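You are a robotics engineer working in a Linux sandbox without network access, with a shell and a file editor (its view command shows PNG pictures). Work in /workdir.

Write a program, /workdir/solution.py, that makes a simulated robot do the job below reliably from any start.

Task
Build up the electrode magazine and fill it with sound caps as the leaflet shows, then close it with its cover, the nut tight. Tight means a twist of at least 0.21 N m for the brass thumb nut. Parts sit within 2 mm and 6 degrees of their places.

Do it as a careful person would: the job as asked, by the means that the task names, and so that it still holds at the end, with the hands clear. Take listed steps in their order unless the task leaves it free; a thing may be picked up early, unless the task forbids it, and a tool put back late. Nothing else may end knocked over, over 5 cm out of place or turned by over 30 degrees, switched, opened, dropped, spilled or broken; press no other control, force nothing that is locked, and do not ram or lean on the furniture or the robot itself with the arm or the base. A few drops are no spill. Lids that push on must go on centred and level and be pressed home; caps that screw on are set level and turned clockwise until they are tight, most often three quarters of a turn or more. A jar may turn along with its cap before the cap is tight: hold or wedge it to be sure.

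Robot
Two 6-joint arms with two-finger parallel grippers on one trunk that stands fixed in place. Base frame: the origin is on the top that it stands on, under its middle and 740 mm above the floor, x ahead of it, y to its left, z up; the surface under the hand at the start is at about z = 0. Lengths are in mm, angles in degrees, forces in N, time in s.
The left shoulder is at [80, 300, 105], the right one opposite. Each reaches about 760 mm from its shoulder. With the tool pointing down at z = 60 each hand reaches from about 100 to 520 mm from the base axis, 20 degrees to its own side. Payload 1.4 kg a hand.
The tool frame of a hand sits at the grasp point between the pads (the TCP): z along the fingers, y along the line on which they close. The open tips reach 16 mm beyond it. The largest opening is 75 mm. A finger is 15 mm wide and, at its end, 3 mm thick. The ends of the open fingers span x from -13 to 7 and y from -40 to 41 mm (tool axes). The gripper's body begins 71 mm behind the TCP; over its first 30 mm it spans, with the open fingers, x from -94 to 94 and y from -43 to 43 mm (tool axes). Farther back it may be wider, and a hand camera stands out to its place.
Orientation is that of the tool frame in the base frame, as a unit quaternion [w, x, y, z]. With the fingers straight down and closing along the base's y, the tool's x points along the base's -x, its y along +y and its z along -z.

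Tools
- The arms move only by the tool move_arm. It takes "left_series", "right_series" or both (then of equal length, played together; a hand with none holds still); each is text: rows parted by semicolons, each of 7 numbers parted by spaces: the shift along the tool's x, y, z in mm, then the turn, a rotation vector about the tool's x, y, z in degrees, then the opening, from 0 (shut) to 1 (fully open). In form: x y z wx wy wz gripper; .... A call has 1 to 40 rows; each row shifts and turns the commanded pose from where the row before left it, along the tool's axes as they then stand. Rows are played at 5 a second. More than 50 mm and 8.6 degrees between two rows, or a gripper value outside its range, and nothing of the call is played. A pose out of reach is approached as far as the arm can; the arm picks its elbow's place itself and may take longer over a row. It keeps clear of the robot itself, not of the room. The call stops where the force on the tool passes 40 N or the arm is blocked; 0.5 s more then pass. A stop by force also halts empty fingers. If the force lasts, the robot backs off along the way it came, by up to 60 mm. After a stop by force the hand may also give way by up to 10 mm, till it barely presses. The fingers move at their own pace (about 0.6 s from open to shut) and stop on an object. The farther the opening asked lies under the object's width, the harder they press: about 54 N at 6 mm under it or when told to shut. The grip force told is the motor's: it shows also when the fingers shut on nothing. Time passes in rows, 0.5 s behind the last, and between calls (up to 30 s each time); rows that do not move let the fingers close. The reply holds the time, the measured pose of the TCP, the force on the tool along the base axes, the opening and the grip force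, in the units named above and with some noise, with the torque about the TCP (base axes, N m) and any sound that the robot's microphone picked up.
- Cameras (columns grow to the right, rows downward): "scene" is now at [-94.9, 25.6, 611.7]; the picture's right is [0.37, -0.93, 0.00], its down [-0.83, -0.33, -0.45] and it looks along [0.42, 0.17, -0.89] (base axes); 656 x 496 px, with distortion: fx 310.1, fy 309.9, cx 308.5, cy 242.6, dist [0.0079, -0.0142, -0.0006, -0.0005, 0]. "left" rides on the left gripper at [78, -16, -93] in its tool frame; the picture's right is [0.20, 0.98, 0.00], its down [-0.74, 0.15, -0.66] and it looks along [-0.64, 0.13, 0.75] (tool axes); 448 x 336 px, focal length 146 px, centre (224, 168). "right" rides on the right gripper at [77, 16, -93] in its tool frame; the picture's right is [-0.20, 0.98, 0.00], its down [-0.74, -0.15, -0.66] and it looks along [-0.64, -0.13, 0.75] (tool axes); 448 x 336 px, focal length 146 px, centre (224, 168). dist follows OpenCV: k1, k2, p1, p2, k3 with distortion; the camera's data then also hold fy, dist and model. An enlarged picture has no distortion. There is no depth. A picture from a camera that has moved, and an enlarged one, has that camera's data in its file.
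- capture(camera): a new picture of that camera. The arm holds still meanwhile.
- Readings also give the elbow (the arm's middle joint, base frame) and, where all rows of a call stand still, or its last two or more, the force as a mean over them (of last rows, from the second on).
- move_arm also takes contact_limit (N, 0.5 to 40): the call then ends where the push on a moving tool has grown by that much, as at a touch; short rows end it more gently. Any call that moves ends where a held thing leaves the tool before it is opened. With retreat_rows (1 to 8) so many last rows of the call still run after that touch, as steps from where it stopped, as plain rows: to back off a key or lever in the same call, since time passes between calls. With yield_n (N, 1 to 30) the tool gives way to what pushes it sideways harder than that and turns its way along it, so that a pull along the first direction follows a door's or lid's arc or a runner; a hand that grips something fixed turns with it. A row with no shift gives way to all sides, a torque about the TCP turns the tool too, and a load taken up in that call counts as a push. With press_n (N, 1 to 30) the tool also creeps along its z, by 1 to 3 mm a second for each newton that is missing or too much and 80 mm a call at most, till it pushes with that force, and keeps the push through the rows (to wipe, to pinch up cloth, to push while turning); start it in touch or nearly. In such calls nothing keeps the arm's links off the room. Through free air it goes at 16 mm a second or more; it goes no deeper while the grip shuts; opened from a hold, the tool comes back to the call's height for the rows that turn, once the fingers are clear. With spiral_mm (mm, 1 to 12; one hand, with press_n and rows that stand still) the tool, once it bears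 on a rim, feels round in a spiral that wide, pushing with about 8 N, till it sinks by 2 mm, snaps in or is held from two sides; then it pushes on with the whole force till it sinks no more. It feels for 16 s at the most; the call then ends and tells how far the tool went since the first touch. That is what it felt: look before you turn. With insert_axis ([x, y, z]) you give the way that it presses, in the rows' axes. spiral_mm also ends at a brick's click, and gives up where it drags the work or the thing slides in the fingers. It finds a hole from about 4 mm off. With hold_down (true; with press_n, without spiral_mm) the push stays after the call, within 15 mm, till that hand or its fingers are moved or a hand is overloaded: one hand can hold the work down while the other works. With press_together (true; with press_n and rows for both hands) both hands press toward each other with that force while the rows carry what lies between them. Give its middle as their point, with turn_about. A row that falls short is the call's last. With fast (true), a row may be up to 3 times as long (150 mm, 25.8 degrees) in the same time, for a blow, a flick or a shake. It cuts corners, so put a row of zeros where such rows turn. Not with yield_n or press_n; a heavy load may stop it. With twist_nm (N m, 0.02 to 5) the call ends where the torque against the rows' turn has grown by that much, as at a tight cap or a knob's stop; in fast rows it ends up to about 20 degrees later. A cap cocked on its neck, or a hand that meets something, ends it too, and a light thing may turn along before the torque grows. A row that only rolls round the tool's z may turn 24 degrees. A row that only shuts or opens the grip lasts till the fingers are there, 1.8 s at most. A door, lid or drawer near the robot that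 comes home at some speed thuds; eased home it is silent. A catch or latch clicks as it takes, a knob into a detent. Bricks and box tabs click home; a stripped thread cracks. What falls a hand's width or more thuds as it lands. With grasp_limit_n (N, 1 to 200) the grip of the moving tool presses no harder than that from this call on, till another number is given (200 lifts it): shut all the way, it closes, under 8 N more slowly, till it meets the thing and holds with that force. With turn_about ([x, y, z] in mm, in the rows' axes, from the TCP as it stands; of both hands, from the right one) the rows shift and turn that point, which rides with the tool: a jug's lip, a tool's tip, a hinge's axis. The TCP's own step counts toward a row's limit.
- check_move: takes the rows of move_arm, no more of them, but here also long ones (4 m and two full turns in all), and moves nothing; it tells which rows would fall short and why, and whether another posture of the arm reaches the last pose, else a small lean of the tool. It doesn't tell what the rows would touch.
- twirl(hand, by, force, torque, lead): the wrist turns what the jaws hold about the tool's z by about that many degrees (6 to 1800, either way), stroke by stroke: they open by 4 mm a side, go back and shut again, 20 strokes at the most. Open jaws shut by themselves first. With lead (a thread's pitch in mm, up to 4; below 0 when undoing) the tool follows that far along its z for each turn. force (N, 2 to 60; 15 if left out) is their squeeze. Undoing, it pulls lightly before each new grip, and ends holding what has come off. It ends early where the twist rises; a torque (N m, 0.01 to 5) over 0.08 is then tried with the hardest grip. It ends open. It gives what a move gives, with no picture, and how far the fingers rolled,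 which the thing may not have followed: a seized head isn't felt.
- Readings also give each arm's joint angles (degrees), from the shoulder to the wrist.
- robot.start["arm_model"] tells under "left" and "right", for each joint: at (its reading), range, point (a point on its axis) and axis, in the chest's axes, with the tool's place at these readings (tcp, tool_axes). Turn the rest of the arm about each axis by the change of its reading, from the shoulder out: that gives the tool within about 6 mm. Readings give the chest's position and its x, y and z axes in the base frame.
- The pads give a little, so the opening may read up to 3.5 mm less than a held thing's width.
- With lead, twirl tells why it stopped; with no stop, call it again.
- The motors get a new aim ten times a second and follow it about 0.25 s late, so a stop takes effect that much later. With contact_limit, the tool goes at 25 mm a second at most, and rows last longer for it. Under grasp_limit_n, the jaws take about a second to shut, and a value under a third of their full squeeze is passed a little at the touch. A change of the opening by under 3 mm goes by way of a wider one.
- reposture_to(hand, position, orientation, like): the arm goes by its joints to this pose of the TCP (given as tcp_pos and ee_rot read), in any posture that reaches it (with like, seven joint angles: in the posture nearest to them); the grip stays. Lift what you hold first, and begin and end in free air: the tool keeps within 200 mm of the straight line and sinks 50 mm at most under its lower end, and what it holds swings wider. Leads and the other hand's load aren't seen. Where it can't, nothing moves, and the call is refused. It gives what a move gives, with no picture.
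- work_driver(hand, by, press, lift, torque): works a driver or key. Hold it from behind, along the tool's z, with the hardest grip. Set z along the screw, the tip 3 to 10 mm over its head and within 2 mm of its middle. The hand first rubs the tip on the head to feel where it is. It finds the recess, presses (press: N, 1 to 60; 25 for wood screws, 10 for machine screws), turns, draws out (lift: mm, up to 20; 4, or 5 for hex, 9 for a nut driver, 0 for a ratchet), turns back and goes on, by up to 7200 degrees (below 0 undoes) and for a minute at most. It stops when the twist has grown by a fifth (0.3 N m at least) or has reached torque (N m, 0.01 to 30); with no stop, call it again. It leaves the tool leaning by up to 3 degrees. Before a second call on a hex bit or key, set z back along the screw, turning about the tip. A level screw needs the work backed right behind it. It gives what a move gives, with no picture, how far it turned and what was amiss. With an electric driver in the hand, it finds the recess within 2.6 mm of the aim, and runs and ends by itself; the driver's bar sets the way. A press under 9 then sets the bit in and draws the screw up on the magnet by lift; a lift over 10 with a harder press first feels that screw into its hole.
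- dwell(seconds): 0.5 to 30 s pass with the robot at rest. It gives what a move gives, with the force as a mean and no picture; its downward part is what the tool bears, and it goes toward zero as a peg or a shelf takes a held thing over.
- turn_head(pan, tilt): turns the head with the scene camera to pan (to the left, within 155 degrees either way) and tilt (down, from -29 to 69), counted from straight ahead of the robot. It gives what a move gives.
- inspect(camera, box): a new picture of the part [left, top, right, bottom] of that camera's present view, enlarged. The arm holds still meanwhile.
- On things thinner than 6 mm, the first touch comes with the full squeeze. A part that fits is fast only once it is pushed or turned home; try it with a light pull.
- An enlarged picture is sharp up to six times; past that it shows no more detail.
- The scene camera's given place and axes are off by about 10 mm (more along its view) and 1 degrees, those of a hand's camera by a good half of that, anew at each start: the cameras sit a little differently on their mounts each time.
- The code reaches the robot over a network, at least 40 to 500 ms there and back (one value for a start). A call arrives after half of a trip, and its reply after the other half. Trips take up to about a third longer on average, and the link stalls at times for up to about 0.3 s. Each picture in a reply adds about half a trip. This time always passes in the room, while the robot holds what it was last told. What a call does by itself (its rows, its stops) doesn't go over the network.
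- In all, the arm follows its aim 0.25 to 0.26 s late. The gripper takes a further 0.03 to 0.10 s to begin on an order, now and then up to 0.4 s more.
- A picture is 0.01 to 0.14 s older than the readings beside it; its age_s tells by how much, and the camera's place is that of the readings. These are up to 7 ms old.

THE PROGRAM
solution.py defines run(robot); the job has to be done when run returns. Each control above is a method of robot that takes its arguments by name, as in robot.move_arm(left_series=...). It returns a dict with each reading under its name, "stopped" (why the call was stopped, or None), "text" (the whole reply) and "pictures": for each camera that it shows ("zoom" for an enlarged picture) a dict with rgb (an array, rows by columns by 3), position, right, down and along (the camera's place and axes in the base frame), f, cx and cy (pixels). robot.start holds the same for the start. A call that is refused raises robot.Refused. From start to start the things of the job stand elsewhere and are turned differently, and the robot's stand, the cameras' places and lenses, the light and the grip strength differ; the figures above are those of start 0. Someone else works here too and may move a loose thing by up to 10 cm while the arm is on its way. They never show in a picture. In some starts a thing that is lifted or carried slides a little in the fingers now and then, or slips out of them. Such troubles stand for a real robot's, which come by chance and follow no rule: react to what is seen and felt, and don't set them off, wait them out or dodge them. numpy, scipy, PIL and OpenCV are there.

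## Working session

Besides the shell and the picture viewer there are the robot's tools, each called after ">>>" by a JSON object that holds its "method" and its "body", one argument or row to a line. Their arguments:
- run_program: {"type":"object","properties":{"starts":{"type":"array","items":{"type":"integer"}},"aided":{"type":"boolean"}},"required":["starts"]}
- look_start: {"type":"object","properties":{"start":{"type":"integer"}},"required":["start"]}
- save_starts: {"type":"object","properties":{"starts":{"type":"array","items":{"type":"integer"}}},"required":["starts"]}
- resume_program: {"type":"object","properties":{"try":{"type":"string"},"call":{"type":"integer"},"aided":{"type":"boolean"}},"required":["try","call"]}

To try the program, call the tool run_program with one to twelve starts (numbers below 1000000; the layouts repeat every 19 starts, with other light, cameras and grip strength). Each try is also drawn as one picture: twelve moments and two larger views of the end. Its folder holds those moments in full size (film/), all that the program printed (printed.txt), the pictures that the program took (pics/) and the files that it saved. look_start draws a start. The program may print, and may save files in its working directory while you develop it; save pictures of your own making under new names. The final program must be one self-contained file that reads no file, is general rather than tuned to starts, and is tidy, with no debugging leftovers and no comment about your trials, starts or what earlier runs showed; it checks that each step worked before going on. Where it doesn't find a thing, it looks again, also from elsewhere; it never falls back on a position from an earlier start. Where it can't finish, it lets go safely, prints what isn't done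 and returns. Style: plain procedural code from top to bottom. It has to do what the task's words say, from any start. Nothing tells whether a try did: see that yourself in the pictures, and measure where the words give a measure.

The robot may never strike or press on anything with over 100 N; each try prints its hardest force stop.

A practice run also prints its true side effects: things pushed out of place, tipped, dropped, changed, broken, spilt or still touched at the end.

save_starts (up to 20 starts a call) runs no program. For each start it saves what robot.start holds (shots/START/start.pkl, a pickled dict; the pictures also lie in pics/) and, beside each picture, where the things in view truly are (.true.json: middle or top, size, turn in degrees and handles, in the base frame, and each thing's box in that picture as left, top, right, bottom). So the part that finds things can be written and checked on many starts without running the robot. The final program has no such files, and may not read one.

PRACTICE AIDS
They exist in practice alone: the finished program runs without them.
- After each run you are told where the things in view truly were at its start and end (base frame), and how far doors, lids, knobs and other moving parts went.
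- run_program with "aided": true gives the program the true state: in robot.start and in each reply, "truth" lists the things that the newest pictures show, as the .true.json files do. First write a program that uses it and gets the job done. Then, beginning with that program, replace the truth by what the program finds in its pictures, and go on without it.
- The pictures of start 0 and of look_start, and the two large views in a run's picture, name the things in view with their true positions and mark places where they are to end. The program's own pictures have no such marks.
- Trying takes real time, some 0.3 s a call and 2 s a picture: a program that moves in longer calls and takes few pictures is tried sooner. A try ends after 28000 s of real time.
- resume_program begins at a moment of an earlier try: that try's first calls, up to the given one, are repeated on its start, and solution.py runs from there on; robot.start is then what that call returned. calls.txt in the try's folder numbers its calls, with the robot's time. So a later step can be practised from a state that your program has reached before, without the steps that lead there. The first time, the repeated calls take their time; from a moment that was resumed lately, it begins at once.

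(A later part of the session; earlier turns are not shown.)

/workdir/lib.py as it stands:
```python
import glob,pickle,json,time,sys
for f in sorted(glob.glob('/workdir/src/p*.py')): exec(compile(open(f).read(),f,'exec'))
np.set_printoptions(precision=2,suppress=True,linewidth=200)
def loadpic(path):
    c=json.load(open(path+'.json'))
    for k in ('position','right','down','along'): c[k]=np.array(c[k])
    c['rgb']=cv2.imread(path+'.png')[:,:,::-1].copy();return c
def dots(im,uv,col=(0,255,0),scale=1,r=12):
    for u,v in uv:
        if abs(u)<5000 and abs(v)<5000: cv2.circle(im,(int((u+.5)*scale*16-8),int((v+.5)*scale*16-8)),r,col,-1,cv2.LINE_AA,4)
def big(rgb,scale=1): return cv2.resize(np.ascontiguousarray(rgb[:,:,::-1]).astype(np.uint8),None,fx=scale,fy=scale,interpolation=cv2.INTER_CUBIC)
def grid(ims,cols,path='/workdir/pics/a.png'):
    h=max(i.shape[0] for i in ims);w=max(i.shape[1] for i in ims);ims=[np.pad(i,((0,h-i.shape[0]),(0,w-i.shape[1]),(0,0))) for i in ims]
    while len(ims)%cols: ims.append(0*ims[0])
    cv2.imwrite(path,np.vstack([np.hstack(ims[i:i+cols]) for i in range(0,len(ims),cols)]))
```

```bash
cd /workdir && cat src/pz_run.py src/p5_motion.py
```

```text
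# ---------------------------------------------------------------------------------------------
# The job, step by step
# ---------------------------------------------------------------------------------------------

ORDER = {"carrier": "cap carrier", "red": "red end stop", "copper": "copper cap", "silver": "silver cap",
         "cover": "clear cover", "nut": "thumb nut"}
MOST_STEPS, MOST_SETBACKS = 140, 14
SEAT_HEIGHT = {"carrier": DISH_FLOOR, "cover": DISH_FLOOR + 25, "nut": NUT_SEAT}


def seat_pose(job, kind, ring=None):
    if kind in SEAT_HEIGHT:
        return job.fixed["housing"] @ shift(z=SEAT_HEIGHT[kind])
    return job.fixed["carrier"] @ shift(*RING_CENTRES[ring, :2])


def free_rings(job, kind):
    taken = [thing.ring for thing in job.seated]
    return [ring for ring, wants in enumerate(RING_KINDS) if wants == kind and ring not in taken] or [None]


def plan_for(job, thing):
    """How to move a part on: whether by dragging, and the hand, its pose and its opening. None if there is no way."""
    grasp = plan_grasp(job, thing, seat_pose(job, thing.kind, free_rings(job, thing.kind)[0]))
    plan = grasp or plan_drag(job, thing)
    return plan and (grasp is None, *plan)


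def count_as_seated(job, kind, ring):
    job.seated.append(SimpleNamespace(kind=kind, ring=ring, pose=seat_pose(job, kind, ring)))
    if kind == "carrier":
        job.fixed["carrier"] = job.seated[-1].pose
        forget(job, "carrier", spread=np.diag((POSE_UNITS * [0.5, 0.5, 0.2, 0.1, 0.1, 0.8]) ** 2))
    return True


def seat_part(job, hand):
    """Put the held part in a seat, or, where the hand can't reach one, down for another grasp."""
    kind = job.arms[hand].part.kind
    hold, options = squared_hold(hold_of(job, hand), kind), []
    for ring in free_rings(job, kind):
        seat = seat_pose(job, kind, ring)
        goals, costs = seat_options(job, hand, kind, hold, seat, 5)
        costs += failure_costs(job, goals @ np.linalg.inv(hold))
        options.append((costs.min(), ring, np.linalg.inv(seat) @ goals[np.argmin(costs)]))
    cost, ring, turned = min(options, key=lambda option: option[0])
    if cost == np.inf:
        return set_down(job, hand)
    if kind == "nut":
        yaws = stroke_yaws(job, hand)
        if len(yaws) < 5 or not start_thread(job, hand, yaws):
            return False
        job.tight = run_down(job, hand, yaws) or (nut_height(job, hand) is not None and run_down(job, hand, yaws))
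    elif not put_in(job, hand, lambda: seat_pose(job, kind, ring) @ turned):
        job.failed_grasps.append((seat_pose(job, kind, ring) @ turned @ np.linalg.inv(hold), 20))
        return False
    let_go(job, hand, 18 if kind == "nut" else RELEASE_GAP)
    seat = seat_pose(job, kind, ring)
    if job.tight or is_seen_seated(job, hand, kind, seat) or look_from_elsewhere(job, hand, kind, seat):
        return count_as_seated(job, kind, ring)
    job.unseen.append((kind, ring))
    return False


def next_plan(job, kind):
    """The part of a kind to take next, with its plan: one just set down, else a sure one near the magazine."""
    def rank(thing):
        return (length((thing.pose - job.fixed["housing"])[:3, 3]) - 3000 * min(thing.support, 0.55)
                + 2000 * (thing.misses - (thing.relays > 0)))

    for thing in sorted((thing for thing in job.loose if thing.kind == kind and thing.relays < 5), key=rank):
        plan = plan_for(job, thing)
        if plan:
            return thing, plan
    return None, None


def fetch(job, kind):
    """Move one part of a kind a step on. Returns False where the work top has to be surveyed anew."""
    thing, plan = next_plan(job, kind)
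    if plan is None or thing.misses:
        search_with_hands(job, kind)
        thing, plan = next_plan(job, kind)
    drag, hand, *grasp = plan or (False, nearer_hand(job))
    if not park(job, OTHER[hand]):
        return False
    if not job.arms[hand].known:
        return calibrate(job, hand)
    if plan is None or thing.misses:
        for ring in free_rings(job, kind):
            if (kind, ring) in job.unseen and look_from_elsewhere(job, hand, kind, seat_pose(job, kind, ring)):
                return count_as_seated(job, kind, ring)
    if plan is None:
        return False
    map_room(job, thing)
    outcome = approach(job, hand, thing, *grasp, 12 if drag and kind in RING_KINDS else 4)
    if outcome != "there":
        return outcome == "moved" or (thing.support < 0.45 and thing.misses == 1)
    if drag:
        return draw_nearer(job, hand, thing)
    return grip(job, hand, thing) and seat_part(job, hand)


def clear_hands(job):
    """Set down what a hand still holds, and take both arms out of the way."""
    for hand, arm in job.arms.items():
        if arm.part is not None and is_holding(job, hand):
            set_down(job, hand)
        if arm.part is not None and not is_holding(job, hand):
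            arm.part = None
        park(job, hand)


def run(robot):
    job, surveyed, setbacks = new_job(robot), False, 0
    for _ in range(MOST_STEPS):
        kind = next((kind for kind in ORDER if wanted(job, kind)), None)
        if kind is None or setbacks > MOST_SETBACKS:
            break
        if not surveyed:
            clear_hands(job)
        surveyed = (surveyed or survey(job)) and fetch(job, kind)
        setbacks += not surveyed
    clear_hands(job)
    for kind in ORDER:
        if wanted(job, kind):
            print(f"Not done: {wanted(job, kind)} x {ORDER[kind]} not in place.")
    if not job.tight:
        print("Not done: the nut is not tight.")


# ---------------------------------------------------------------------------------------------
# Moving the soft arms. Friction makes each joint stop short of its command, so the commands
# lead the wanted angles by an amount that is learnt for each joint and direction.
# ---------------------------------------------------------------------------------------------

FULL_OPENING = 75.0
PINCH_GRIP, RUNNING_GRIP, FULL_GRIP = 5, 35, 200  # N
JOINT_LEVERS = np.array([400, 400, 350, 240, 170, 90])
JOINT_STIFFNESS = np.array([80, 80, 80, 10, 10, 10])
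MASS = {"copper": 0.03, "silver": 0.03, "red": 0.01, "nut": 0.08, "cover": 0.07, "carrier": 0.19}


def note_joints(arm, q):
    arm.play = np.clip(arm.play + (q - arm.q) / BACKLASH, -1, 1)
    arm.q = q


def note(job, reply):
    """Keep the readings of a reply."""
    for hand, arm in job.arms.items():
        note_joints(arm, read_joints(reply, hand))
        arm.opening, arm.posture = reply[hand + "_opening"], reply[hand + "_joint angles"]
        arm.twist = -forward(hand, arm.q)[:3, 2] @ reply[hand + "_torque"]
    return reply


def friction_lead(hand, arm, q, way):
    """How far the commands must lead the joints that move this way; 0 rests a joint."""
    torque = gravity_torques(hand, q)[1]
    band = np.array([0.33, 0.5 + 0.085 * abs(torque), 1.0, 1.3, 1.15, 0.7])
    usual = DEG * (way * band + [0, -0.025 * torque, -0.2, -0.05, 0, 0])
    if arm.part is not None:
        usual -= gravity_torques(hand, q, [(5, FLANGE_TO_TCP + [0, 0, 15], MASS[arm.part.kind])]) / JOINT_STIFFNESS
    return usual + ((1 + way) * arm.extra_lead[0] + (1 - way) * arm.extra_lead[1]) / 2


def resync(job, hand):
    """Put the robot's commanded pose back on the arm: stops move it, and it drifts over many rows."""
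    arm = job.arms[hand]
    arm.command = np.clip(arm.q, *JOINT_RANGE)
    pose = forward(hand, arm.command)
    x, y, z, w = Rotation.from_matrix(pose[:3, :3]).as_quat().tolist()
    try:
        note(job, job.robot.reposture_to(hand=hand, position=pose[:3, 3].tolist(), orientation=[w, x, y, z],
                                         like=list(arm.posture)))
        arm.lost = False
    except job.robot.Refused:
        arm.command, arm.lost = arm.q, True


def rows_along(hand, commands, grip, stride):
    """Rows of move_arm that lead through these joint commands, at most stride mm each."""
    dense = np.vstack([np.linspace(a, b, 12, endpoint=False) for a, b in zip(commands, commands[1:])] + [commands[-1]])
    poses = forward(hand, dense)
    steps = step_between(poses[:-1], poses[1:])
    sizes = np.maximum(length(steps[:, :3]) / stride, length(steps[:, 3:]) / (min(8, 0.8 * stride) * DEG))
    travel = np.append(0, np.cumsum(sizes + 1e-9))
    marks = np.linspace(0, travel[-1], int(np.ceil(travel[-1])) + 1)
    poses = forward(hand, np.column_stack([np.interp(marks, travel, joint) for joint in dense.T]))
    return [" ".join(f"{value:.4f}" for value in (*step / POSE_UNITS, grip))
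            for step in step_between(poses[:-1], poses[1:])]


def commands_for(hand, arm, path):
    """Commands that lead an arm through joint readings, two for each, and the way that its joints last move."""
    commands, reached, way = [arm.command], arm.q, np.zeros(6)
    for q in path:
        q = np.where(np.abs(q - reached) * JOINT_LEVERS > 0.35, q, reached)
        way = np.where(q == reached, way, np.sign(q - reached))
        lead = friction_lead(hand, arm, q, way)
        commands += [np.clip(reached + lead, *JOINT_RANGE), np.clip(q + lead, *JOINT_RANGE)]
        reached = q
    return commands, way


def follow(job, hand, path, opening=None, stride=45.0, rest=1, learn=False, **limits):
    """Move through a list of joint readings. Returns False if the robot stopped the move."""
    arm = job.arms[hand]
    if arm.lost:
        resync(job, hand)
    if opening is not None:
        arm.grip = float(np.clip(opening / FULL_OPENING, 0, 1))
    (commands, way), readings = commands_for(hand, arm, path), np.array([arm.q] + path)
    rows = rows_along(hand, commands[:2], arm.grip, 45.0) + rows_along(hand, commands[1:], arm.grip, stride) if path else []
    rows += [f"0 0 0 0 0 0 {arm.grip:.4f}"] * rest
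    forget(job, (hand, "wobble"), 0.95 * np.exp(-(np.abs(np.diff(readings, axis=0)) * JOINT_LEVERS).max(1).sum() / 200))
    for first in range(0, len(rows), 40):
        reply = note(job, job.robot.move_arm(**{hand + "_series": ";".join(rows[first:first + 40])}, **limits))
        if reply["stopped"] or "out of reach" in reply["text"]:
            arm.lost = True
            return not reply["stopped"] and np.abs(readings[-1] - arm.q).max() < 2.5 * DEG
    arm.command = commands[-1]
    arm.lost |= np.abs(arm.command - arm.q).max() > 8 * DEG
    if len(path) > 1:
        arm.play = np.where(way == 0, arm.play, way)
    if learn:
        short = np.clip(readings[-1] - arm.q, -0.6 * DEG, 0.6 * DEG)
        arm.extra_lead = np.clip(arm.extra_lead + 0.4 * short * [way > 0, way < 0], -0.9 * DEG, 0.9 * DEG)
    return True


def is_allowed(job, hand, path, opening=None):
    """Whether the robot would go through these joint readings without meeting itself."""
    arm = job.arms[hand]
    if arm.lost:
        resync(job, hand)
    commands, _ = commands_for(hand, arm, path)
    q = np.vstack([arm.command] + [np.linspace(a, b, 40 // len(path)) for a, b in zip(commands[1::2], commands[2::2])])
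    steps = step_between(forward(hand, q[:-1]), forward(hand, q[1:])) / POSE_UNITS
    grip = arm.grip if opening is None else opening / FULL_OPENING
    rows = [" ".join(f"{value:.3f}" for value in (*step, grip)) for step in steps]
    return "fall short" not in job.robot.check_move(**{hand + "_series": ";".join(rows)})["text"]


def small_turns(job, hand, point, target):
    """Turns of the shoulder and two wrist joints that bring a point of the tool to a target."""
    arm = job.arms[hand]
    torques, q, play = gravity_torques(hand, arm.q), arm.q.copy(), arm.play.copy()
    play[1] = 1
    for _ in range(3):
        trials = q + 1e-4 * np.vstack([np.zeros(6), np.eye(6)[[1, 3, 4]]])
        spots = place(true_tool(hand, job.errors, trials, torques, play), [point])[:, 0]
        slopes = (spots[1:] - spots[0]).T / 1e-4
        q[[1, 3, 4]] += np.linalg.solve(slopes.T @ slopes + 15 ** 2 * np.eye(3), slopes.T @ (target - spots[0]))
    return q - arm.q, length(slopes[:2].T)


def aim(job, hand, point, target, tolerance, tries=4):
    """Turn the wrist until lowering the shoulder alone would carry a point of the tool to a target.

    The wrist stops far more evenly than the heavy joints do, if it always comes from the same side.
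    Returns the miss that there was before.
    """
    arm, before = job.arms[hand], None
    for _ in range(tries):
        turns, levers = small_turns(job, hand, point, target)
        misses = np.abs(turns[[3, 4]]) * levers[1:]
        before = before or length(misses)
        if not tolerance < length(misses) < 7:
            break
        moving = np.zeros(6)
        moving[[3, 4]] = misses > 0.6 * tolerance
        goal = arm.q + moving * (turns + BACKLASH * (1 - arm.play))
        back = goal - 0.9 * DEG * moving
        if np.any(back < arm.q - 0.3 * DEG):
            follow(job, hand, [np.where(back < arm.q - 0.3 * DEG, np.minimum(back, arm.q - 0.8 * DEG), arm.q)], rest=0)
        if not follow(job, hand, [np.where(moving > 0, goal, arm.q)], rest=3, learn=True):
            break
    return before


def lower(job, hand, point, height, tolerance=1.0):
    """Bring a point of the tool down to a height by the shoulder alone; returns how far above it stays."""
    arm = job.arms[hand]
    for attempt in range(4):
        spot = place(tool_pose(job, hand), [point])[0]
        if spot[2] < height + tolerance or attempt == 3:
            return spot[2] - height
        drop = min(spot[2] - height, 6 if attempt else 30) + attempt
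        turn_by = drop / (length((spot - SHOULDER[hand])[:2]) - LINKS[1, 0])
        follow(job, hand, [arm.q + (turn_by + BACKLASH[1] * (1 - arm.play[1])) * np.eye(6)[1]], stride=5.0)


def new_arm(start, hand):
    q = read_joints(start, hand)
    bias = start["pictures"][hand]["position"] - (forward(hand, q) @ MOUNT[hand])[:3, 3]
    return SimpleNamespace(q=q, command=q, lost=True, play=np.zeros(6), extra_lead=np.zeros((2, 6)), grip=1.0,
                           opening=start[hand + "_opening"], posture=start[hand + "_joint angles"], twist=0.0,
                           camera_bias=bias, known=False, parked=False, part=None, seen=None, looks=0, taken_at=None)


def new_job(robot):
    pictures = robot.start["pictures"]
    lenses = {camera: SimpleNamespace(focal=picture["f"], centre=np.array([picture["cx"], picture["cy"]]),
                                      size=np.array(picture["rgb"].shape[1::-1], float))
              for camera, picture in pictures.items()}
    sigmas = np.concatenate(list(ERRORS.values()))
    return SimpleNamespace(robot=robot, lenses=lenses, arms={hand: new_arm(robot.start, hand) for hand in SIDE},
                           errors=np.zeros(len(sigmas)), doubt=np.diag(sigmas ** 2), fixed={},
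                           pan=None, wides={}, ground=np.zeros(MAP_POINTS.shape[:2]), loose=[], seated=[],
                           failed_grasps=[], empty_spots=[], unseen=[], tight=False)
```

```bash
cd /workdir && cat src/p7_survey.py; cat t85.py t86.py
```

```text
# ---------------------------------------------------------------------------------------------
# Surveying the work top with the head camera
# ---------------------------------------------------------------------------------------------

TILE = 290.0
TILE_CENTRES = {hand: np.array([(x, side * y, 0.0) for y in (145, 435, 725) for x in (70, 360, 650)][:-1])
                for hand, side in SIDE.items()}
HUES = {"red": 0.06, "copper": 0.37, "nut": 0.63}  # where green lies between blue (0) and red (1)


def face(job, point):
    """Turn the head to the side of a point; returns a whole picture that it took from there."""
    pan = 35 if point[1] > 0 else -35
    if pan != job.pan:
        job.robot.turn_head(pan=pan, tilt=55)
        forget(job, "head")
    if pan not in job.wides:
        box = [0, 0, *job.lenses["scene"].size.astype(int).tolist()]
        job.wides[pan] = make_view(job.robot.inspect(camera="scene", box=box)["pictures"]["zoom"], "scene")
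    job.pan, job.head = pan, job.wides[pan].told
    return job.wides[pan]


def close_up(job, camera, points):
    if camera != "scene":
        return look(job, camera, points)
    face(job, np.mean(points, 0))
    return snap(job, camera, points)


def from_above(job, view, points):
    return sample(view.image, pixels(view, place(np.linalg.inv(camera_pose(view, job.errors)), points)))


def at_height(eye, points, height):
    """Where the rays from eye through points pass a height."""
    return eye + (points - eye) * (height - eye[2]) / (points[..., 2:] - eye[2])


def colour_at(view, pose, points):
    return np.median(sample(view.image, pixels(view, place(pose, points))), 0)


def on_the_top(pose, across, about):
    """Covariance of a thing that stands flat: so many mm across the top, so many degrees about z."""
    return spread_about(pose, shift(*pose[:3, 3]), [across, across, 0.2, 0.05, 0.05, about])


def guess_housing(job, view):
    """Pose, up to quarter turns, of the dark square plate with its bright dish."""
    bright = from_above(job, view, MAP_POINTS + 8 * UP).max(2)
    dark = np.clip(2.2 - 3 * bright / np.median(bright[170:420, 250:550]), 0, 1) * (bright > 0)
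    around = np.dstack([*np.mgrid[-60:61, -60:61] * MAP_STEP, np.zeros((121, 121))])
    guesses = []
    for yaw in DEG * np.arange(0, 90, 7.5):
        square = np.abs(place(turn(2, -yaw), around)).max(2)
        corners, dish, border = (part / part.sum() for part in (
            (square < 88) & (length(around) > 92), length(around) < 55, np.abs(square - 107) < 8))
        scores = cv2.filter2D(dark, -1, corners - dish - border)
        guesses.append((scores.max(), yaw, MAP_POINTS.reshape(-1, 3)[scores.argmax()]))
    _, yaw, centre = max(guesses, key=lambda guess: guess[0])
    return shift(*centre) @ turn(2, yaw)


def find_housing(job, wide):
    """Find the housing, or check the head camera against it once it is known."""
    def labelled(fit):
        red, green, blue = colour_at(view, fit.pose, segment((82, -50, 8), (82, 50, 8), 30)[:, :3])
        return min(red, green) > 1.4 * blue + 10

    guess = job.fixed["housing"] if job.fixed else guess_housing(job, wide)
    view = snap(job, "scene", place(guess, PLATE_CORNERS * 1.25))
    if job.fixed:
        return find(job, view, "housing", None, 0.4, labelled)
    for quarter in range(4):
        job.fixed["housing"] = guess @ turn(2, quarter * np.pi / 2)
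        forget(job, "housing", spread=np.diag((POSE_UNITS * [25, 25, 0.01, 0.01, 0.01, 4]) ** 2))
        if find(job, view, "housing", None, 0.5, labelled, tries=12000):
            return
    job.fixed.clear()


def robot_shadow(job, eye):
    """Mask of the map's cells that the robot hides from eye."""
    mask = patch([(0, 0), (-400, 260), (-400, -260)], 30) | patch([(0, 0)], 62)
    for hand, arm in job.arms.items():
        mask |= patch(SHOULDER[hand] + [(x, y, 0) for x in (-36, 36) for y in (-100, 100)], 8)
        hand_centres = place(tool_pose(job, hand), hand_balls(hand, arm.opening)[[0, 34, 35, 69, 70, 72, 79, -1], :3])
        for centre in np.vstack([link_balls(hand, arm.q), hand_centres]):
            ball = centre + 50 * np.vstack([circle(1, 0, 8)[:, :3], UP, -UP])
            mask |= patch(at_height(eye, np.minimum(ball, [np.inf, np.inf, eye[2] - 90]), 0))
    return mask


def largest_part(mask):
    labels, _ = ndimage.label(mask)
    return mask & (labels == np.argmax(np.append(0, np.bincount(labels.ravel())[1:])))


def opened(mask, radius):
    return distance_to(distance_to(~mask) > radius) <= radius


def map_ground(job, top, known, hidden):
    """From the top's picture: the tray, and all that is not plain top, which is taken to be tall."""
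    job.top_colour = np.median(top[170:420, 200:600].reshape(-1, 3), 0)
    ratio = cv2.GaussianBlur(top / job.top_colour, (0, 0), 0.8)
    bright = ratio.mean(2) + 1e-6
    tint = ratio / bright[..., None] - 1
    plain = (length(tint) < 0.09) & (np.abs(bright - 0.9) < 0.4) & (np.hypot(*np.gradient(bright)) < 0.028 * bright)
    blue = largest_part(opened((tint[..., 2] - tint[..., 0] > 0.45) & patch([(350, 0)], 620) & ~known, 8))
    job.floor, tray = np.zeros(plain.shape), np.zeros(plain.shape, bool)
    if blue.sum() > 2500:
        tray = patch(cv2.boxPoints(cv2.minAreaRect(MAP_POINTS[blue][:, :2].astype(np.float32))))
        job.floor[tray] = TRAY_FLOOR
    job.plain = largest_part(opened(plain, 7))
    free = job.plain | (distance_to(tray | known | hidden) < 8)
    tall = opened(~free, 26) | (~ndimage.binary_fill_holes(free) & opened(~free, 10)) | (hidden & (job.ground == TALL))
    rim = tray & (distance_to(~tray) < 7)
    job.ground, job.edges = np.where(tall, TALL, TRAY_RIM * rim), distance_to(rim | known)


def round_places(top, count):
    """Centres of the best circles of the carrier's and the cover's size in the top's picture."""
    view = make_view(dict(rgb=top, position=UP, right=[1, 0, 0], down=[0, 1, 0], along=UP, f=1, cx=0, cy=0), None)
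    x, y = np.mgrid[-42:43, -42:43] * MAP_STEP + 1e-6
    ring = np.exp(-(np.hypot(x, y) - 73.5) ** 2 / 8) / (x ** 2 + y ** 2)
    scores = sum(cv2.filter2D(view.field[..., k], -1, ring * part) for k, part in enumerate((y ** 2 - x ** 2, 2 * x * y)))
    peaks = (scores == ndimage.maximum_filter(scores, 31)) & (scores > 0.35 * (ring * (x ** 2 + y ** 2)).sum())
    return MAP_POINTS[peaks][np.argsort(-scores[peaks])[:count]]


def ring_colours(view, pose):
    return np.array([colour_at(view, pose, circle(11.2, centre, 12)[:, :3]) for centre in RING_CENTRES])


def find_carrier(job, view, centre, doubt):
    """The carrier lying flat near a place, turned so that its x axis points at the red ring."""
    def coloured(fit):
        colours = ring_colours(view, fit.pose)
        redness = np.log((colours[:, 0] + 5) / (colours[:, 2] + 5))
        fit.red = np.argmax(redness)
        blue = np.roll(redness, -fit.red) < np.median(redness) - 0.3
        return np.sum(blue != (np.array(RING_KINDS) == "silver")) <= 1

    poses = [shift(*centre) @ turn(2, yaw) for yaw in RING_ANGLES[1] * np.arange(3) / 3]
    fit = find(job, view, "carrier", [(pose, on_the_top(pose, doubt, 4)) for pose in poses], 0.4, coloured)
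    return fit and fit.found @ turn(2, RING_ANGLES[fit.red])


def new_thing(job, view, kind, pose, support):
    """A loose part. It is less sure where a hand has already looked for it in vain."""
    misses = sum(length((spot - pose[:3, 3])[:2]) < 14 for spot, missed in job.empty_spots if missed == kind)
    return SimpleNamespace(kind=kind, pose=pose, support=support - 0.15 * misses, misses=misses, ring=None, relays=0,
                           eye=camera_pose(view, job.errors)[:3, 3])


def find_discs(job, top, camera):
    """The carrier and the cover, as far as they lie on the top."""
    things = []
    for centre in round_places(top, 5):
        if length(centre - job.fixed["housing"][:3, 3]) < 120:
            continue
        colour = np.median(top[patch([centre], 45)], 0) / np.median(top[patch([centre], 110) & ~patch([centre], 80)], 0)
        kind = "carrier" if colour.mean() < 0.6 else "cover"
        if kind in [thing.kind for thing in things + job.seated]:
            continue
        view = close_up(job, camera, circle(95, centre, 12)[:, :3])
        if kind == "carrier":
            pose = find_carrier(job, view, centre, 7)
        else:
            fit = find(job, view, kind, [(shift(*centre), on_the_top(shift(*centre), 5, 0.01))], 0.5)
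            pose = fit and fit.found
        if pose is not None:
            things.append(new_thing(job, view, kind, pose, 1.0))
    return things


def resting_poses(job, kind, eye, point, doubt=3.0):
    """The ways in which a small part seen at a point may rest, with covariances: upright first."""
    floor, (radius, height) = job.floor[cells(point)], STEPS[kind][0]
    centre = shift(*at_height(eye, point, floor + height / 2))
    flat = [centre @ turn(0, flip) @ shift(z=-height / 2) for flip in (0, np.pi)]
    guesses = [(pose, on_the_top(pose, doubt, 0.01)) for pose in flat]
    propped = (-22, 22) if job.edges[cells(point)] < 14 else ()
    for pitch in DEG * np.array((0, *propped)):
        for yaw in DEG * np.arange(0, 360 * (kind != "burnt"), 30):
            centre = shift(*at_height(eye, point, floor + radius + 8 * abs(pitch))) @ turn(2, yaw)
            pose = centre @ turn(1, np.pi / 2 + pitch) @ shift(z=-height / 2)
            guesses.append((pose, spread_about(pose, centre, [doubt, doubt, 1, 0.01, 5, 10])))
    return guesses[:1] + guesses[2:] + guesses[1:2] * (kind == "nut")


def kind_by_colour(job, view, pose):
    """What the colour tells of a small part that has this pose before the camera."""
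    inside = np.vstack([circle(4.5, height * UP, 8)[:, :3] for height in (5, 8, 11, 14, 17)])
    colours = sample(view.image, pixels(view, place(pose, inside))) + 4
    red, green, blue = np.median(colours[np.argsort(colours[:, 2] / colours[:, 0])[:16]], 0)
    if blue < 0.62 * red:
        return min(HUES, key=lambda kind: abs((green - blue) / (red - blue) - HUES[kind]))
    dark = np.median(colours[:, 1]) < (0.5 if view.camera == "scene" else 0.3) * job.top_colour[1]
    return "burnt" if dark else "silver"


def find_resting(job, view, kind, eye, point, least, doubt=3.0, before=None):
    """Fit a small part seen from eye at a point. It rests upright, or as before, unless another way fits far better.

    An upturned nut is favoured still more, since its boss shows only faintly against its wheel.
    """
    def bonus(pose):
        usual = lean(pose) < DEG or (before is not None and pose[:3, 2] @ before[:3, 2] > 0.85)
        return 0.23 if lean(pose) > 179 * DEG else 0.1 * usual

    guesses = [(pose, spread, bonus(pose)) for pose, spread in resting_poses(job, kind, eye, point, doubt)]
    return find(job, view, kind, guesses, least, lambda fit: kind_by_colour(job, view, fit.pose) == kind,
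                tries=int(100 * doubt))


def likely_spots(job, view, centre):
    """Rows of a score and a point near centre where the edges look like a small part's outline."""
    camera = camera_pose(view, job.errors)
    to_camera = np.linalg.inv(camera)
    box = pixels(view, place(to_camera, circle(125, centre + 11 * UP, 16)[:, :3]))
    low, high = np.maximum(box.min(0), 0).astype(int), np.maximum(box.max(0), 0).astype(int)
    field = view.field[low[1]:high[1], low[0]:high[0]]
    if field.size < 2000:
        return np.zeros((0, 4))
    field, scores = cv2.GaussianBlur(field, (0, 0), 0.7), []
    for kind, count in (("copper", 7), ("silver", 1), ("nut", 7)):
        for pose, _ in resting_poses(job, kind, camera[:3, 3], centre + 11 * UP)[:count]:
            rows = outline_of(kind, place(np.linalg.inv(pose), [camera[:3, 3]])[0])
            spots, normals = projected(view, rows, to_camera @ pose)
            spots = np.round(spots - pixels(view, place(to_camera, [centre + 11 * UP]))).astype(int)
            half = np.abs(spots).max()
            kernel = np.zeros((2 * half + 1, 2 * half + 1, 2), np.float32)
            np.add.at(kernel, tuple(half + spots.T[::-1]), doubled(normals) / len(rows))
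            scores.append(sum(cv2.filter2D(field[..., k], -1, kernel[..., k], borderType=0) for k in (0, 1)))
    scores = np.max(scores, 0)
    down, across = np.nonzero((scores == ndimage.maximum_filter(scores, 15)) & (scores > 0.25))
    rays = np.column_stack([(np.column_stack([across, down]) + low - view.centre) / view.focal, np.ones(len(down))])
    points = at_height(camera[:3, 3], place(camera, rays), 11)
    return np.column_stack([scores[down, across], points])[np.abs(points - centre)[:, :2].max(1) < TILE / 4 + 4]


def wanted(job, kind):
    """How many parts of a kind are still to be put in."""
    return (*RING_KINDS, "carrier", "cover", "nut").count(kind) - [thing.kind for thing in job.seated].count(kind)


def find_small_parts(job, tiles):
    def taken(point):
        return any(length((point - middle(thing))[:2]) < STEPS[thing.kind][0][0] + 5 for thing in things)

    spots = [(*spot, view) for centre, view in tiles for corner in circle(TILE / 8 ** 0.5, centre, 4)[:, :3]
             if job.searchable[patch([corner], TILE / 3)].any() for spot in likely_spots(job, view, corner)]
    things, closer_looks = [], 0
    for score, *point, view in sorted(spots, key=lambda spot: -spot[0]):
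        point, camera = np.array(point), camera_pose(view, job.errors)
        kind = kind_by_colour(job, view, np.linalg.inv(camera) @ shift(*point - 11 * UP))
        missing = sum(thing.kind == kind and thing.support > 0.5 for thing in things) < wanted(job, kind)
        if not job.searchable[cells(point)] or taken(point) or (score < 0.4 and not missing):
            continue
        forget(job, "view")
        fit = find_resting(job, view, kind, camera[:3, 3], point, 0.2)
        if fit and fit.support < 0.55 and missing and closer_looks < 25:
            closer_looks += 1
            fit = find_resting(job, close_up(job, view.camera, [point]), kind, camera[:3, 3], point, 0.2)
        thing = fit and new_thing(job, view, kind, fit.found, fit.support)
        if thing and not taken(middle(thing)):
            things.append(thing)
    things.sort(key=lambda thing: -thing.support)
    return [thing for index, thing in enumerate(things) if thing.support + 0.15 * thing.misses > 0.38
            or sum(other.kind == thing.kind for other in things[:index]) < wanted(job, thing.kind)]


def top_picture(job, tiles):
    """The work top as if seen from straight above, pieced together from views of its tiles."""
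    top = np.zeros(MAP_POINTS.shape, np.float32)
    nearest = np.argmin([length(MAP_POINTS - centre) for centre, _ in tiles], 0)
    for index, (_, view) in enumerate(tiles):
        top[nearest == index] = from_above(job, view, MAP_POINTS[nearest == index])
    return top


def survey(job):
    """Map the work top and find the loose parts. Returns False if the housing is not found."""
    first, job.wides, tiles = not job.fixed, {}, []
    for centres in TILE_CENTRES.values():
        find_housing(job, face(job, centres[0]))
        tiles += [(centre, snap(job, "scene", circle(TILE * 0.83, centre, 4)[:, :3], 0)) for centre in centres]
    if not job.fixed:
        return False
    if first:
        anchor(job, "housing")
    forget(job, "head")
    top = top_picture(job, tiles)
    job.loose = find_discs(job, top, "scene")
    known = patch(place(job.fixed["housing"], PLATE_CORNERS), 2)
    for thing in job.loose:
        known |= patch([thing.pose[:3, 3]], 76)
    shadows = [robot_shadow(job, wide.told[:3, 3]) for wide in job.wides.values()]
    hidden = np.where(MAP_POINTS[..., 1] > 0, *shadows) | (top.max(2) == 0)
    map_ground(job, top, known, hidden)
    reachable = (distance_to(job.plain | (job.floor > 0)) < 28) & ~known
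    job.searchable = reachable & (distance_to(~hidden) < 8)
    job.loose += find_small_parts(job, tiles)
    job.searchable = reachable | hidden
    for thing in job.loose:
        job.ground[patch([middle(thing)], 30) & (job.ground == TALL) & (thing.support > 0.5)] = 0
    return True
exec(open('/workdir/lib.py').read())
job=pickle.load(open('/tmp/033_start24_121.pkl','rb'));job.failed_grasps=[]
t=[l for l in job.loose if l.kind=='copper' and middle(l)[0]<150][0];print(middle(t),job.errors[SLOT['right','base']]/POSE_UNITS,job.errors[SLOT['right','zero']]/DEG)
hand='right';map_room(job,t)
tools,c0=grasp_poses(job,hand,t);c=c0+pose_costs(job,hand,tools,29,(0,15,HOVER))
for i in np.argsort(c)[:30]:
    if c[i]==np.inf: break
    s=''
    for rise in (0,6,16,45):
        q=rough_joints(job,hand,lifted(hand,tools[i],rise));T=forward(hand,q);tip=place(T,[(0,0,16)])[0]-SHOULDER[hand]*[1,1,0]
        s+=f' | r {length(tip[:2]):.0f} z {tip[2]:.0f}'
    print(f'{c[i]:.1f} tilt {(np.pi-lean(tools[i]))/DEG:.0f} read tilt {(np.pi-lean(T))/DEG:.0f} off {(heading(-T[:3,2])-heading(tip))/DEG:.0f}',s,(q/DEG).round())
job=pickle.load(open('/tmp/034_start4_53.pkl','rb'))
t=[l for l in job.loose if l.kind=='copper' and middle(l)[0]>750][0];map_room(job,t);p0=t.pose
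for dx in (0,4,8,12):
    t.pose=shift(dx)@p0;h,T,op=plan_drag(job,t);print(middle(t),'tilt',180-lean(T)/DEG,'slope',np.arcsin(T[2,1])/DEG,rough_joints(job,h,T)/DEG,'cam',(T@MOUNT[h])[2,3])
exec(open('/workdir/lib.py').read())
job=pickle.load(open('/tmp/034_start4_53.pkl','rb'));hand='right'
t=[l for l in job.loose if l.kind=='copper' and middle(l)[0]>750][0];map_room(job,t);t.pose=shift(5)@t.pose
out=t.pose[:3,3]-SHOULDER[hand]
yaw,tilt,roll=DEG*np.mgrid[-12:9:4,58:69:1,-54:55:3].reshape(3,-1)
tools=tools_at(tool_turn(heading(out)+yaw,tilt,roll),np.array([7,0,17]),t.pose[:3,3],38,6)
cam=place(tools,[MOUNT[hand][:3,3]])[:,0];q=rough_joints(job,hand,tools);balls=hand_balls(hand,38);c=place(tools,balls[:,:3])
gap=clearance(job,c,balls[:,3]+3*(balls[:,3]>10),1.5);sl=np.arcsin(np.abs(tools[:,2,1]))/DEG
ok=(cam[:,2]>28)&(joint_room(q)>2*DEG)
for i in [i for i in np.argsort(sl) if ok[i]][:36]: print(round(yaw[i]/DEG),round(tilt[i]/DEG),round(roll[i]/DEG),'slope %.1f q3 %.1f gap %.1f'%(sl[i],q[i,2]/DEG,gap[i]),cam[i])
print([(l.kind,middle(l).round()) for l in job.loose if middle(l)[0]>600])
```

```bash
cd /workdir && cat dev/hard.py dev/far.py && python t86.py && python t85.py
```

```text
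DEV.easy, DEV.nutrun = None, False
_survey2 = survey
def survey(job):
    r = _survey2(job)
    if DEV.easy is None:
        DEV.easy = [middle(t) for t in job.loose if t.kind in ('copper', 'silver', 'red') and middle(t)[0] < 735]
        DEV.nutrun = job.fixed['housing'][1, 3] > 0
        DEV.skip |= {'red', 'silver'} | ({'copper'} if DEV.nutrun else {'cover', 'nut'})
    for t in job.loose:
        if t.kind in ('copper', 'silver', 'red') and any(length(middle(t) - m) < 12 for m in DEV.easy): t.kind = 'burnt'
    return r
def wanted(job, kind):
    if kind == 'copper' and kind not in DEV.skip and DEV.easy is not None: return 1 - [t.kind for t in job.seated].count(kind)
    return 0 if kind in DEV.skip else _wanted(job, kind)
DEV.cap, DEV.wall = 700, 1100


import re
def explore(robot):
    job = new_job(robot); hand = 'right'; arm = job.arms[hand]
    park(job, 'left')
    q0 = inverse(hand, shift(200, -430, 120) @ tool_turn(-43 * DEG, -20 * DEG))
    follow(job, hand, [q0], 29.0); resync(job, hand)
    out = np.array([np.cos(-43 * DEG), np.sin(-43 * DEG), 0])
    for z in (-8, 7, 22, 37, 52):
        for tilt in (-10, -20, -30, -38, -45):
            row = []
            for dy in (-45, -30, -15, 0, 15, 30, 45):
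                R = tool_turn((-43 + dy) * DEG, tilt * DEG)
                rs = np.linspace(150, 42, 37)
                T = np.array([shift(*(SHOULDER[hand] * [1, 1, 0] + r * out + z * UP)) @ R @ shift(z=-16) for r in rs])
                ok = joint_room(inverse(hand, T)) > 0
                if not ok[0]: row.append('   --  '); continue
                n = len(ok) if ok.all() else np.argmin(ok)
                q = np.linspace(arm.command, inverse(hand, T[0]), 4)[:-1]
                P = np.concatenate([forward(hand, q), T[:n]])
                steps = step_between(P[:-1], P[1:]) / POSE_UNITS
                text = job.robot.check_move(right_series=';'.join(' '.join(f'{v:.3f}' for v in (*s, 29 / 75)) for s in steps))['text']
                m = re.search(r'fall short: row (\d+).*?\(row \d+: ([^;]*)', text)
                row.append(f'{rs[n-1]:4.0f}j  ' if not m else f'{rs[max(int(m[1]) - 4, 0)]:4.0f}{"b" if "body" in m[2] else "?"}  ')
            log('LIMIT z', z, 'tilt', tilt, ''.join(row))

_survey3 = survey
def survey(job):
    r = _survey3(job)
    for t in job.loose:
        if t.kind == 'copper' and length((middle(t) - SHOULDER['right'])[:2]) < 560: t.kind = 'burnt'
    return r

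def real_run(robot):
    p = robot.start['truth']
    if any('carrier' in t['name'] and t['centre'][1] > -100 for t in p): return explore(robot)
    job = new_job(robot); clear_hands(job); survey(job); calibrate(job, 'right')
    job.seated.append(SimpleNamespace(kind='carrier', ring=None, pose=seat_pose(job, 'carrier')))
    globals()['seat_pose'] = lambda job, kind, ring=None: job.fixed['housing'] @ shift(z=24) @ shift(*RING_CENTRES[ring, :2])
    for _ in range(6):
        thing, plan = next_plan(job, 'copper')
        if plan is None or not plan[0]:
            log('NOTE done', plan is not None); break
        if not fetch(job, 'copper'):
            clear_hands(job); survey(job)
DEV.cap, DEV.wall = 330, 420
-12 63 39 slope 34.1 q3 24.8 gap -12.2 [ 652.63 -103.68   28.27]
-8 63 39 slope 34.1 q3 24.7 gap -5.8 [ 648.8  -112.03   28.27]
-4 63 42 slope 36.6 q3 24.5 gap 1.5 [ 646.67 -118.22   31.75]
-8 63 42 slope 36.6 q3 27.2 gap -5.5 [ 650.06 -109.71   31.75]
-12 63 42 slope 36.6 q3 27.6 gap -9.7 [ 654.04 -101.45   31.75]
-4 64 42 slope 37.0 q3 30.2 gap 0.7 [ 646.46 -118.25   29.83]
-12 64 42 slope 37.0 q3 32.4 gap -11.6 [ 653.83 -101.44   29.83]
-8 64 42 slope 37.0 q3 32.1 gap -6.7 [ 649.85 -109.72   29.83]
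0 64 42 slope 37.0 q3 26.1 gap 10.7 [ 643.67 -126.99   29.83]
-12 63 45 slope 39.1 q3 29.9 gap -6.2 [655.51 -99.38  35.3 ]
-8 63 45 slope 39.1 q3 29.3 gap -3.9 [ 651.38 -107.54   35.3 ]
-4 63 45 slope 39.1 q3 26.7 gap 1.5 [ 647.83 -115.97   35.3 ]
-8 64 45 slope 39.5 q3 33.7 gap -5.5 [ 651.12 -107.55   33.41]
-12 64 45 slope 39.5 q3 34.1 gap -8.2 [655.25 -99.37  33.41]
0 64 45 slope 39.5 q3 27.8 gap 9.9 [ 644.62 -124.67   33.41]
-4 64 45 slope 39.5 q3 31.7 gap 0.3 [ 647.57 -116.     33.41]
-8 65 45 slope 39.9 q3 37.1 gap -7.1 [ 650.9  -107.56   31.51]
-12 65 45 slope 39.9 q3 37.5 gap -10.1 [655.03 -99.37  31.51]
-4 65 45 slope 39.9 q3 35.5 gap -0.7 [ 647.35 -116.03   31.51]
0 65 45 slope 39.9 q3 32.4 gap 9.2 [ 644.4  -124.72   31.51]
4 65 45 slope 39.9 q3 26.6 gap 17.3 [ 642.06 -133.59   31.51]
0 66 45 slope 40.2 q3 35.9 gap 8.7 [ 644.21 -124.75   29.61]
-12 66 45 slope 40.2 q3 40.4 gap -12.1 [654.84 -99.37  29.61]
-4 66 45 slope 40.2 q3 38.7 gap -1.6 [ 647.16 -116.05   29.61]
4 66 45 slope 40.2 q3 31.4 gap 16.8 [ 641.88 -133.64   29.61]
-8 66 45 slope 40.2 q3 40.1 gap -8.4 [ 650.71 -107.57   29.61]
-8 62 48 slope 41.0 q3 26.0 gap 0.3 [ 653.1  -105.52   40.75]
-12 62 48 slope 41.0 q3 27.1 gap -0.6 [657.37 -97.48  40.75]
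-4 63 48 slope 41.5 q3 28.8 gap 2.6 [ 649.06 -113.87   38.9 ]
-12 63 48 slope 41.5 q3 32.0 gap -2.5 [657.02 -97.48  38.9 ]
-8 63 48 slope 41.5 q3 31.3 gap -1.5 [ 652.75 -105.54   38.9 ]
-4 64 48 slope 41.9 q3 33.2 gap 1.2 [ 648.75 -113.91   37.04]
0 64 48 slope 41.9 q3 29.3 gap 7.7 [ 645.65 -122.51   37.04]
-8 64 48 slope 41.9 q3 35.2 gap -3.3 [ 652.44 -105.55   37.04]
-12 64 48 slope 41.9 q3 35.8 gap -4.4 [656.71 -97.47  37.04]
4 65 48 slope 42.3 q3 27.9 gap 16.5 [ 642.89 -131.37   35.18]
[('copper', array([ 770., -163.,   11.])), ('silver', array([ 675., -464.,   11.])), ('silver', array([648., -91.,  11.]))]
[ 122.28 -347.44   10.94] [ 9.91  3.82 -5.28 -0.21 -1.16  1.44] [ 0.    0.73 -1.24  2.07 -0.14 -1.  ]
14.5 tilt 20 read tilt 18 off -28  | r 74 z 6 | r 77 z 12 | r 82 z 22 | r 99 z 51 [-73.  -9. 133.  75.  -4.  16.]
14.8 tilt 20 read tilt 18 off -36  | r 74 z 6 | r 76 z 12 | r 81 z 22 | r 97 z 51 [-80. -11. 134.  75.  -5.  19.]
15.4 tilt 30 read tilt 29 off -19  | r 72 z 7 | r 77 z 13 | r 86 z 23 | r 113 z 51 [-69.   5. 125.  78.  -4.  10.]
16.0 tilt 30 read tilt 28 off -25  | r 72 z 7 | r 77 z 13 | r 85 z 23 | r 110 z 52 [-76.   4. 126.  78.  -5.  13.]
16.3 tilt 30 read tilt 28 off -32  | r 72 z 7 | r 76 z 13 | r 83 z 23 | r 106 z 52 [-83.   2. 128.  77.  -7.  15.]
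17.0 tilt 20 read tilt 18 off -43  | r 74 z 6 | r 76 z 12 | r 80 z 22 | r 93 z 51 [-87. -13. 136.  75.  -6.  22.]
17.2 tilt 38 read tilt 37 off -18  | r 70 z 7 | r 77 z 13 | r 88 z 23 | r 122 z 52 [-70.  15. 119.  82.  -5.   9.]
17.7 tilt 30 read tilt 29 off -13  | r 72 z 7 | r 77 z 13 | r 87 z 23 | r 115 z 51 [-62.   6. 124.  78.  -3.   8.]
17.8 tilt 38 read tilt 36 off -24  | r 71 z 7 | r 76 z 13 | r 86 z 23 | r 118 z 52 [-77.  14. 121.  81.  -6.  11.]
18.7 tilt 30 read tilt 28 off -39  | r 73 z 7 | r 76 z 13 | r 81 z 23 | r 102 z 52 [-91.   0. 130.  77.  -8.  17.]
19.1 tilt 30 read tilt 28 off -45  | r 73 z 7 | r 75 z 13 | r 79 z 23 | r 97 z 52 [-98.  -2. 132.  77.  -9.  19.]
20.1 tilt 38 read tilt 36 off -30  | r 71 z 7 | r 76 z 13 | r 85 z 23 | r 114 z 52 [-85.  12. 123.  81.  -7.  13.]
21.4 tilt 38 read tilt 37 off -12  | r 70 z 7 | r 77 z 13 | r 89 z 23 | r 124 z 52 [-62.  16. 118.  82.  -3.   7.]
22.3 tilt 20 read tilt 18 off -28  | r 74 z 11 | r 77 z 17 | r 82 z 27 | r 99 z 56 [-73. -10. 132.  76.  -4.  16.]
22.4 tilt 30 read tilt 29 off -19  | r 72 z 12 | r 77 z 18 | r 86 z 28 | r 113 z 56 [-69.   5. 124.  79.  -4.  10.]
22.6 tilt 30 read tilt 28 off -25  | r 72 z 12 | r 77 z 18 | r 85 z 28 | r 110 z 57 [-76.   3. 125.  79.  -5.  13.]
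22.6 tilt 20 read tilt 18 off -36  | r 74 z 11 | r 77 z 17 | r 81 z 27 | r 97 z 56 [-80. -12. 133.  76.  -5.  19.]
23.2 tilt 30 read tilt 28 off -32  | r 72 z 12 | r 76 z 18 | r 83 z 28 | r 106 z 57 [-83.   2. 127.  79.  -7.  15.]
23.8 tilt 30 read tilt 28 off -39  | r 73 z 12 | r 76 z 18 | r 81 z 28 | r 102 z 57 [-91.  -0. 129.  78.  -8.  17.]
23.8 tilt 38 read tilt 37 off -18  | r 71 z 12 | r 77 z 18 | r 88 z 28 | r 122 z 57 [-70.  15. 119.  83.  -5.   9.]
24.3 tilt 38 read tilt 36 off -24  | r 71 z 12 | r 77 z 18 | r 87 z 28 | r 118 z 57 [-77.  13. 120.  83.  -6.  11.]
24.9 tilt 38 read tilt 36 off -30  | r 71 z 12 | r 76 z 18 | r 85 z 28 | r 114 z 57 [-85.  11. 122.  82.  -7.  13.]
25.1 tilt 20 read tilt 18 off -43  | r 74 z 11 | r 76 z 17 | r 80 z 27 | r 93 z 56 [-87. -14. 135.  76.  -6.  22.]
25.2 tilt 38 read tilt 36 off -42  | r 72 z 12 | r 75 z 18 | r 80 z 28 | r 103 z 57 [-101.    7.  127.   81.  -10.   16.]
25.3 tilt 38 read tilt 37 off -12  | r 70 z 12 | r 77 z 18 | r 89 z 28 | r 124 z 57 [-62.  16. 118.  84.  -3.   7.]
25.4 tilt 38 read tilt 36 off -36  | r 72 z 12 | r 75 z 18 | r 83 z 28 | r 109 z 57 [-93.   9. 124.  81.  -9.  14.]
25.5 tilt 38 read tilt 36 off -36  | r 72 z 7 | r 75 z 13 | r 82 z 23 | r 109 z 52 [-93.  10. 125.  80.  -9.  14.]
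25.7 tilt 30 read tilt 29 off -13  | r 72 z 12 | r 77 z 18 | r 87 z 28 | r 115 z 56 [-62.   6. 123.  80.  -3.   8.]
27.2 tilt 30 read tilt 28 off -45  | r 73 z 12 | r 75 z 18 | r 79 z 28 | r 97 z 57 [-98.  -3. 131.  78.  -9.  19.]
[ 765.29 -162.59   10.99] tilt 66.0 slope 42.75747794554476 [ 8.21 72.7  38.2   6.83 -5.03 41.71] cam 33.29064070155847
[ 769.29 -162.59   10.99] tilt 66.0 slope 42.75747794554476 [ 8.17 74.97 33.64  9.12 -5.01 41.72] cam 33.29064070155847
[ 773.29 -162.59   10.99] tilt 68.00000000000001 slope 46.10050209711187 [ 7.92 74.75 36.08  4.9  -5.28 44.89] cam 33.31160399720131
[ 777.29 -162.59   10.99] tilt 68.00000000000001 slope 48.599690318540965 [ 7.72 76.95 31.93  6.85 -5.41 47.84] cam 37.14566965663063
```

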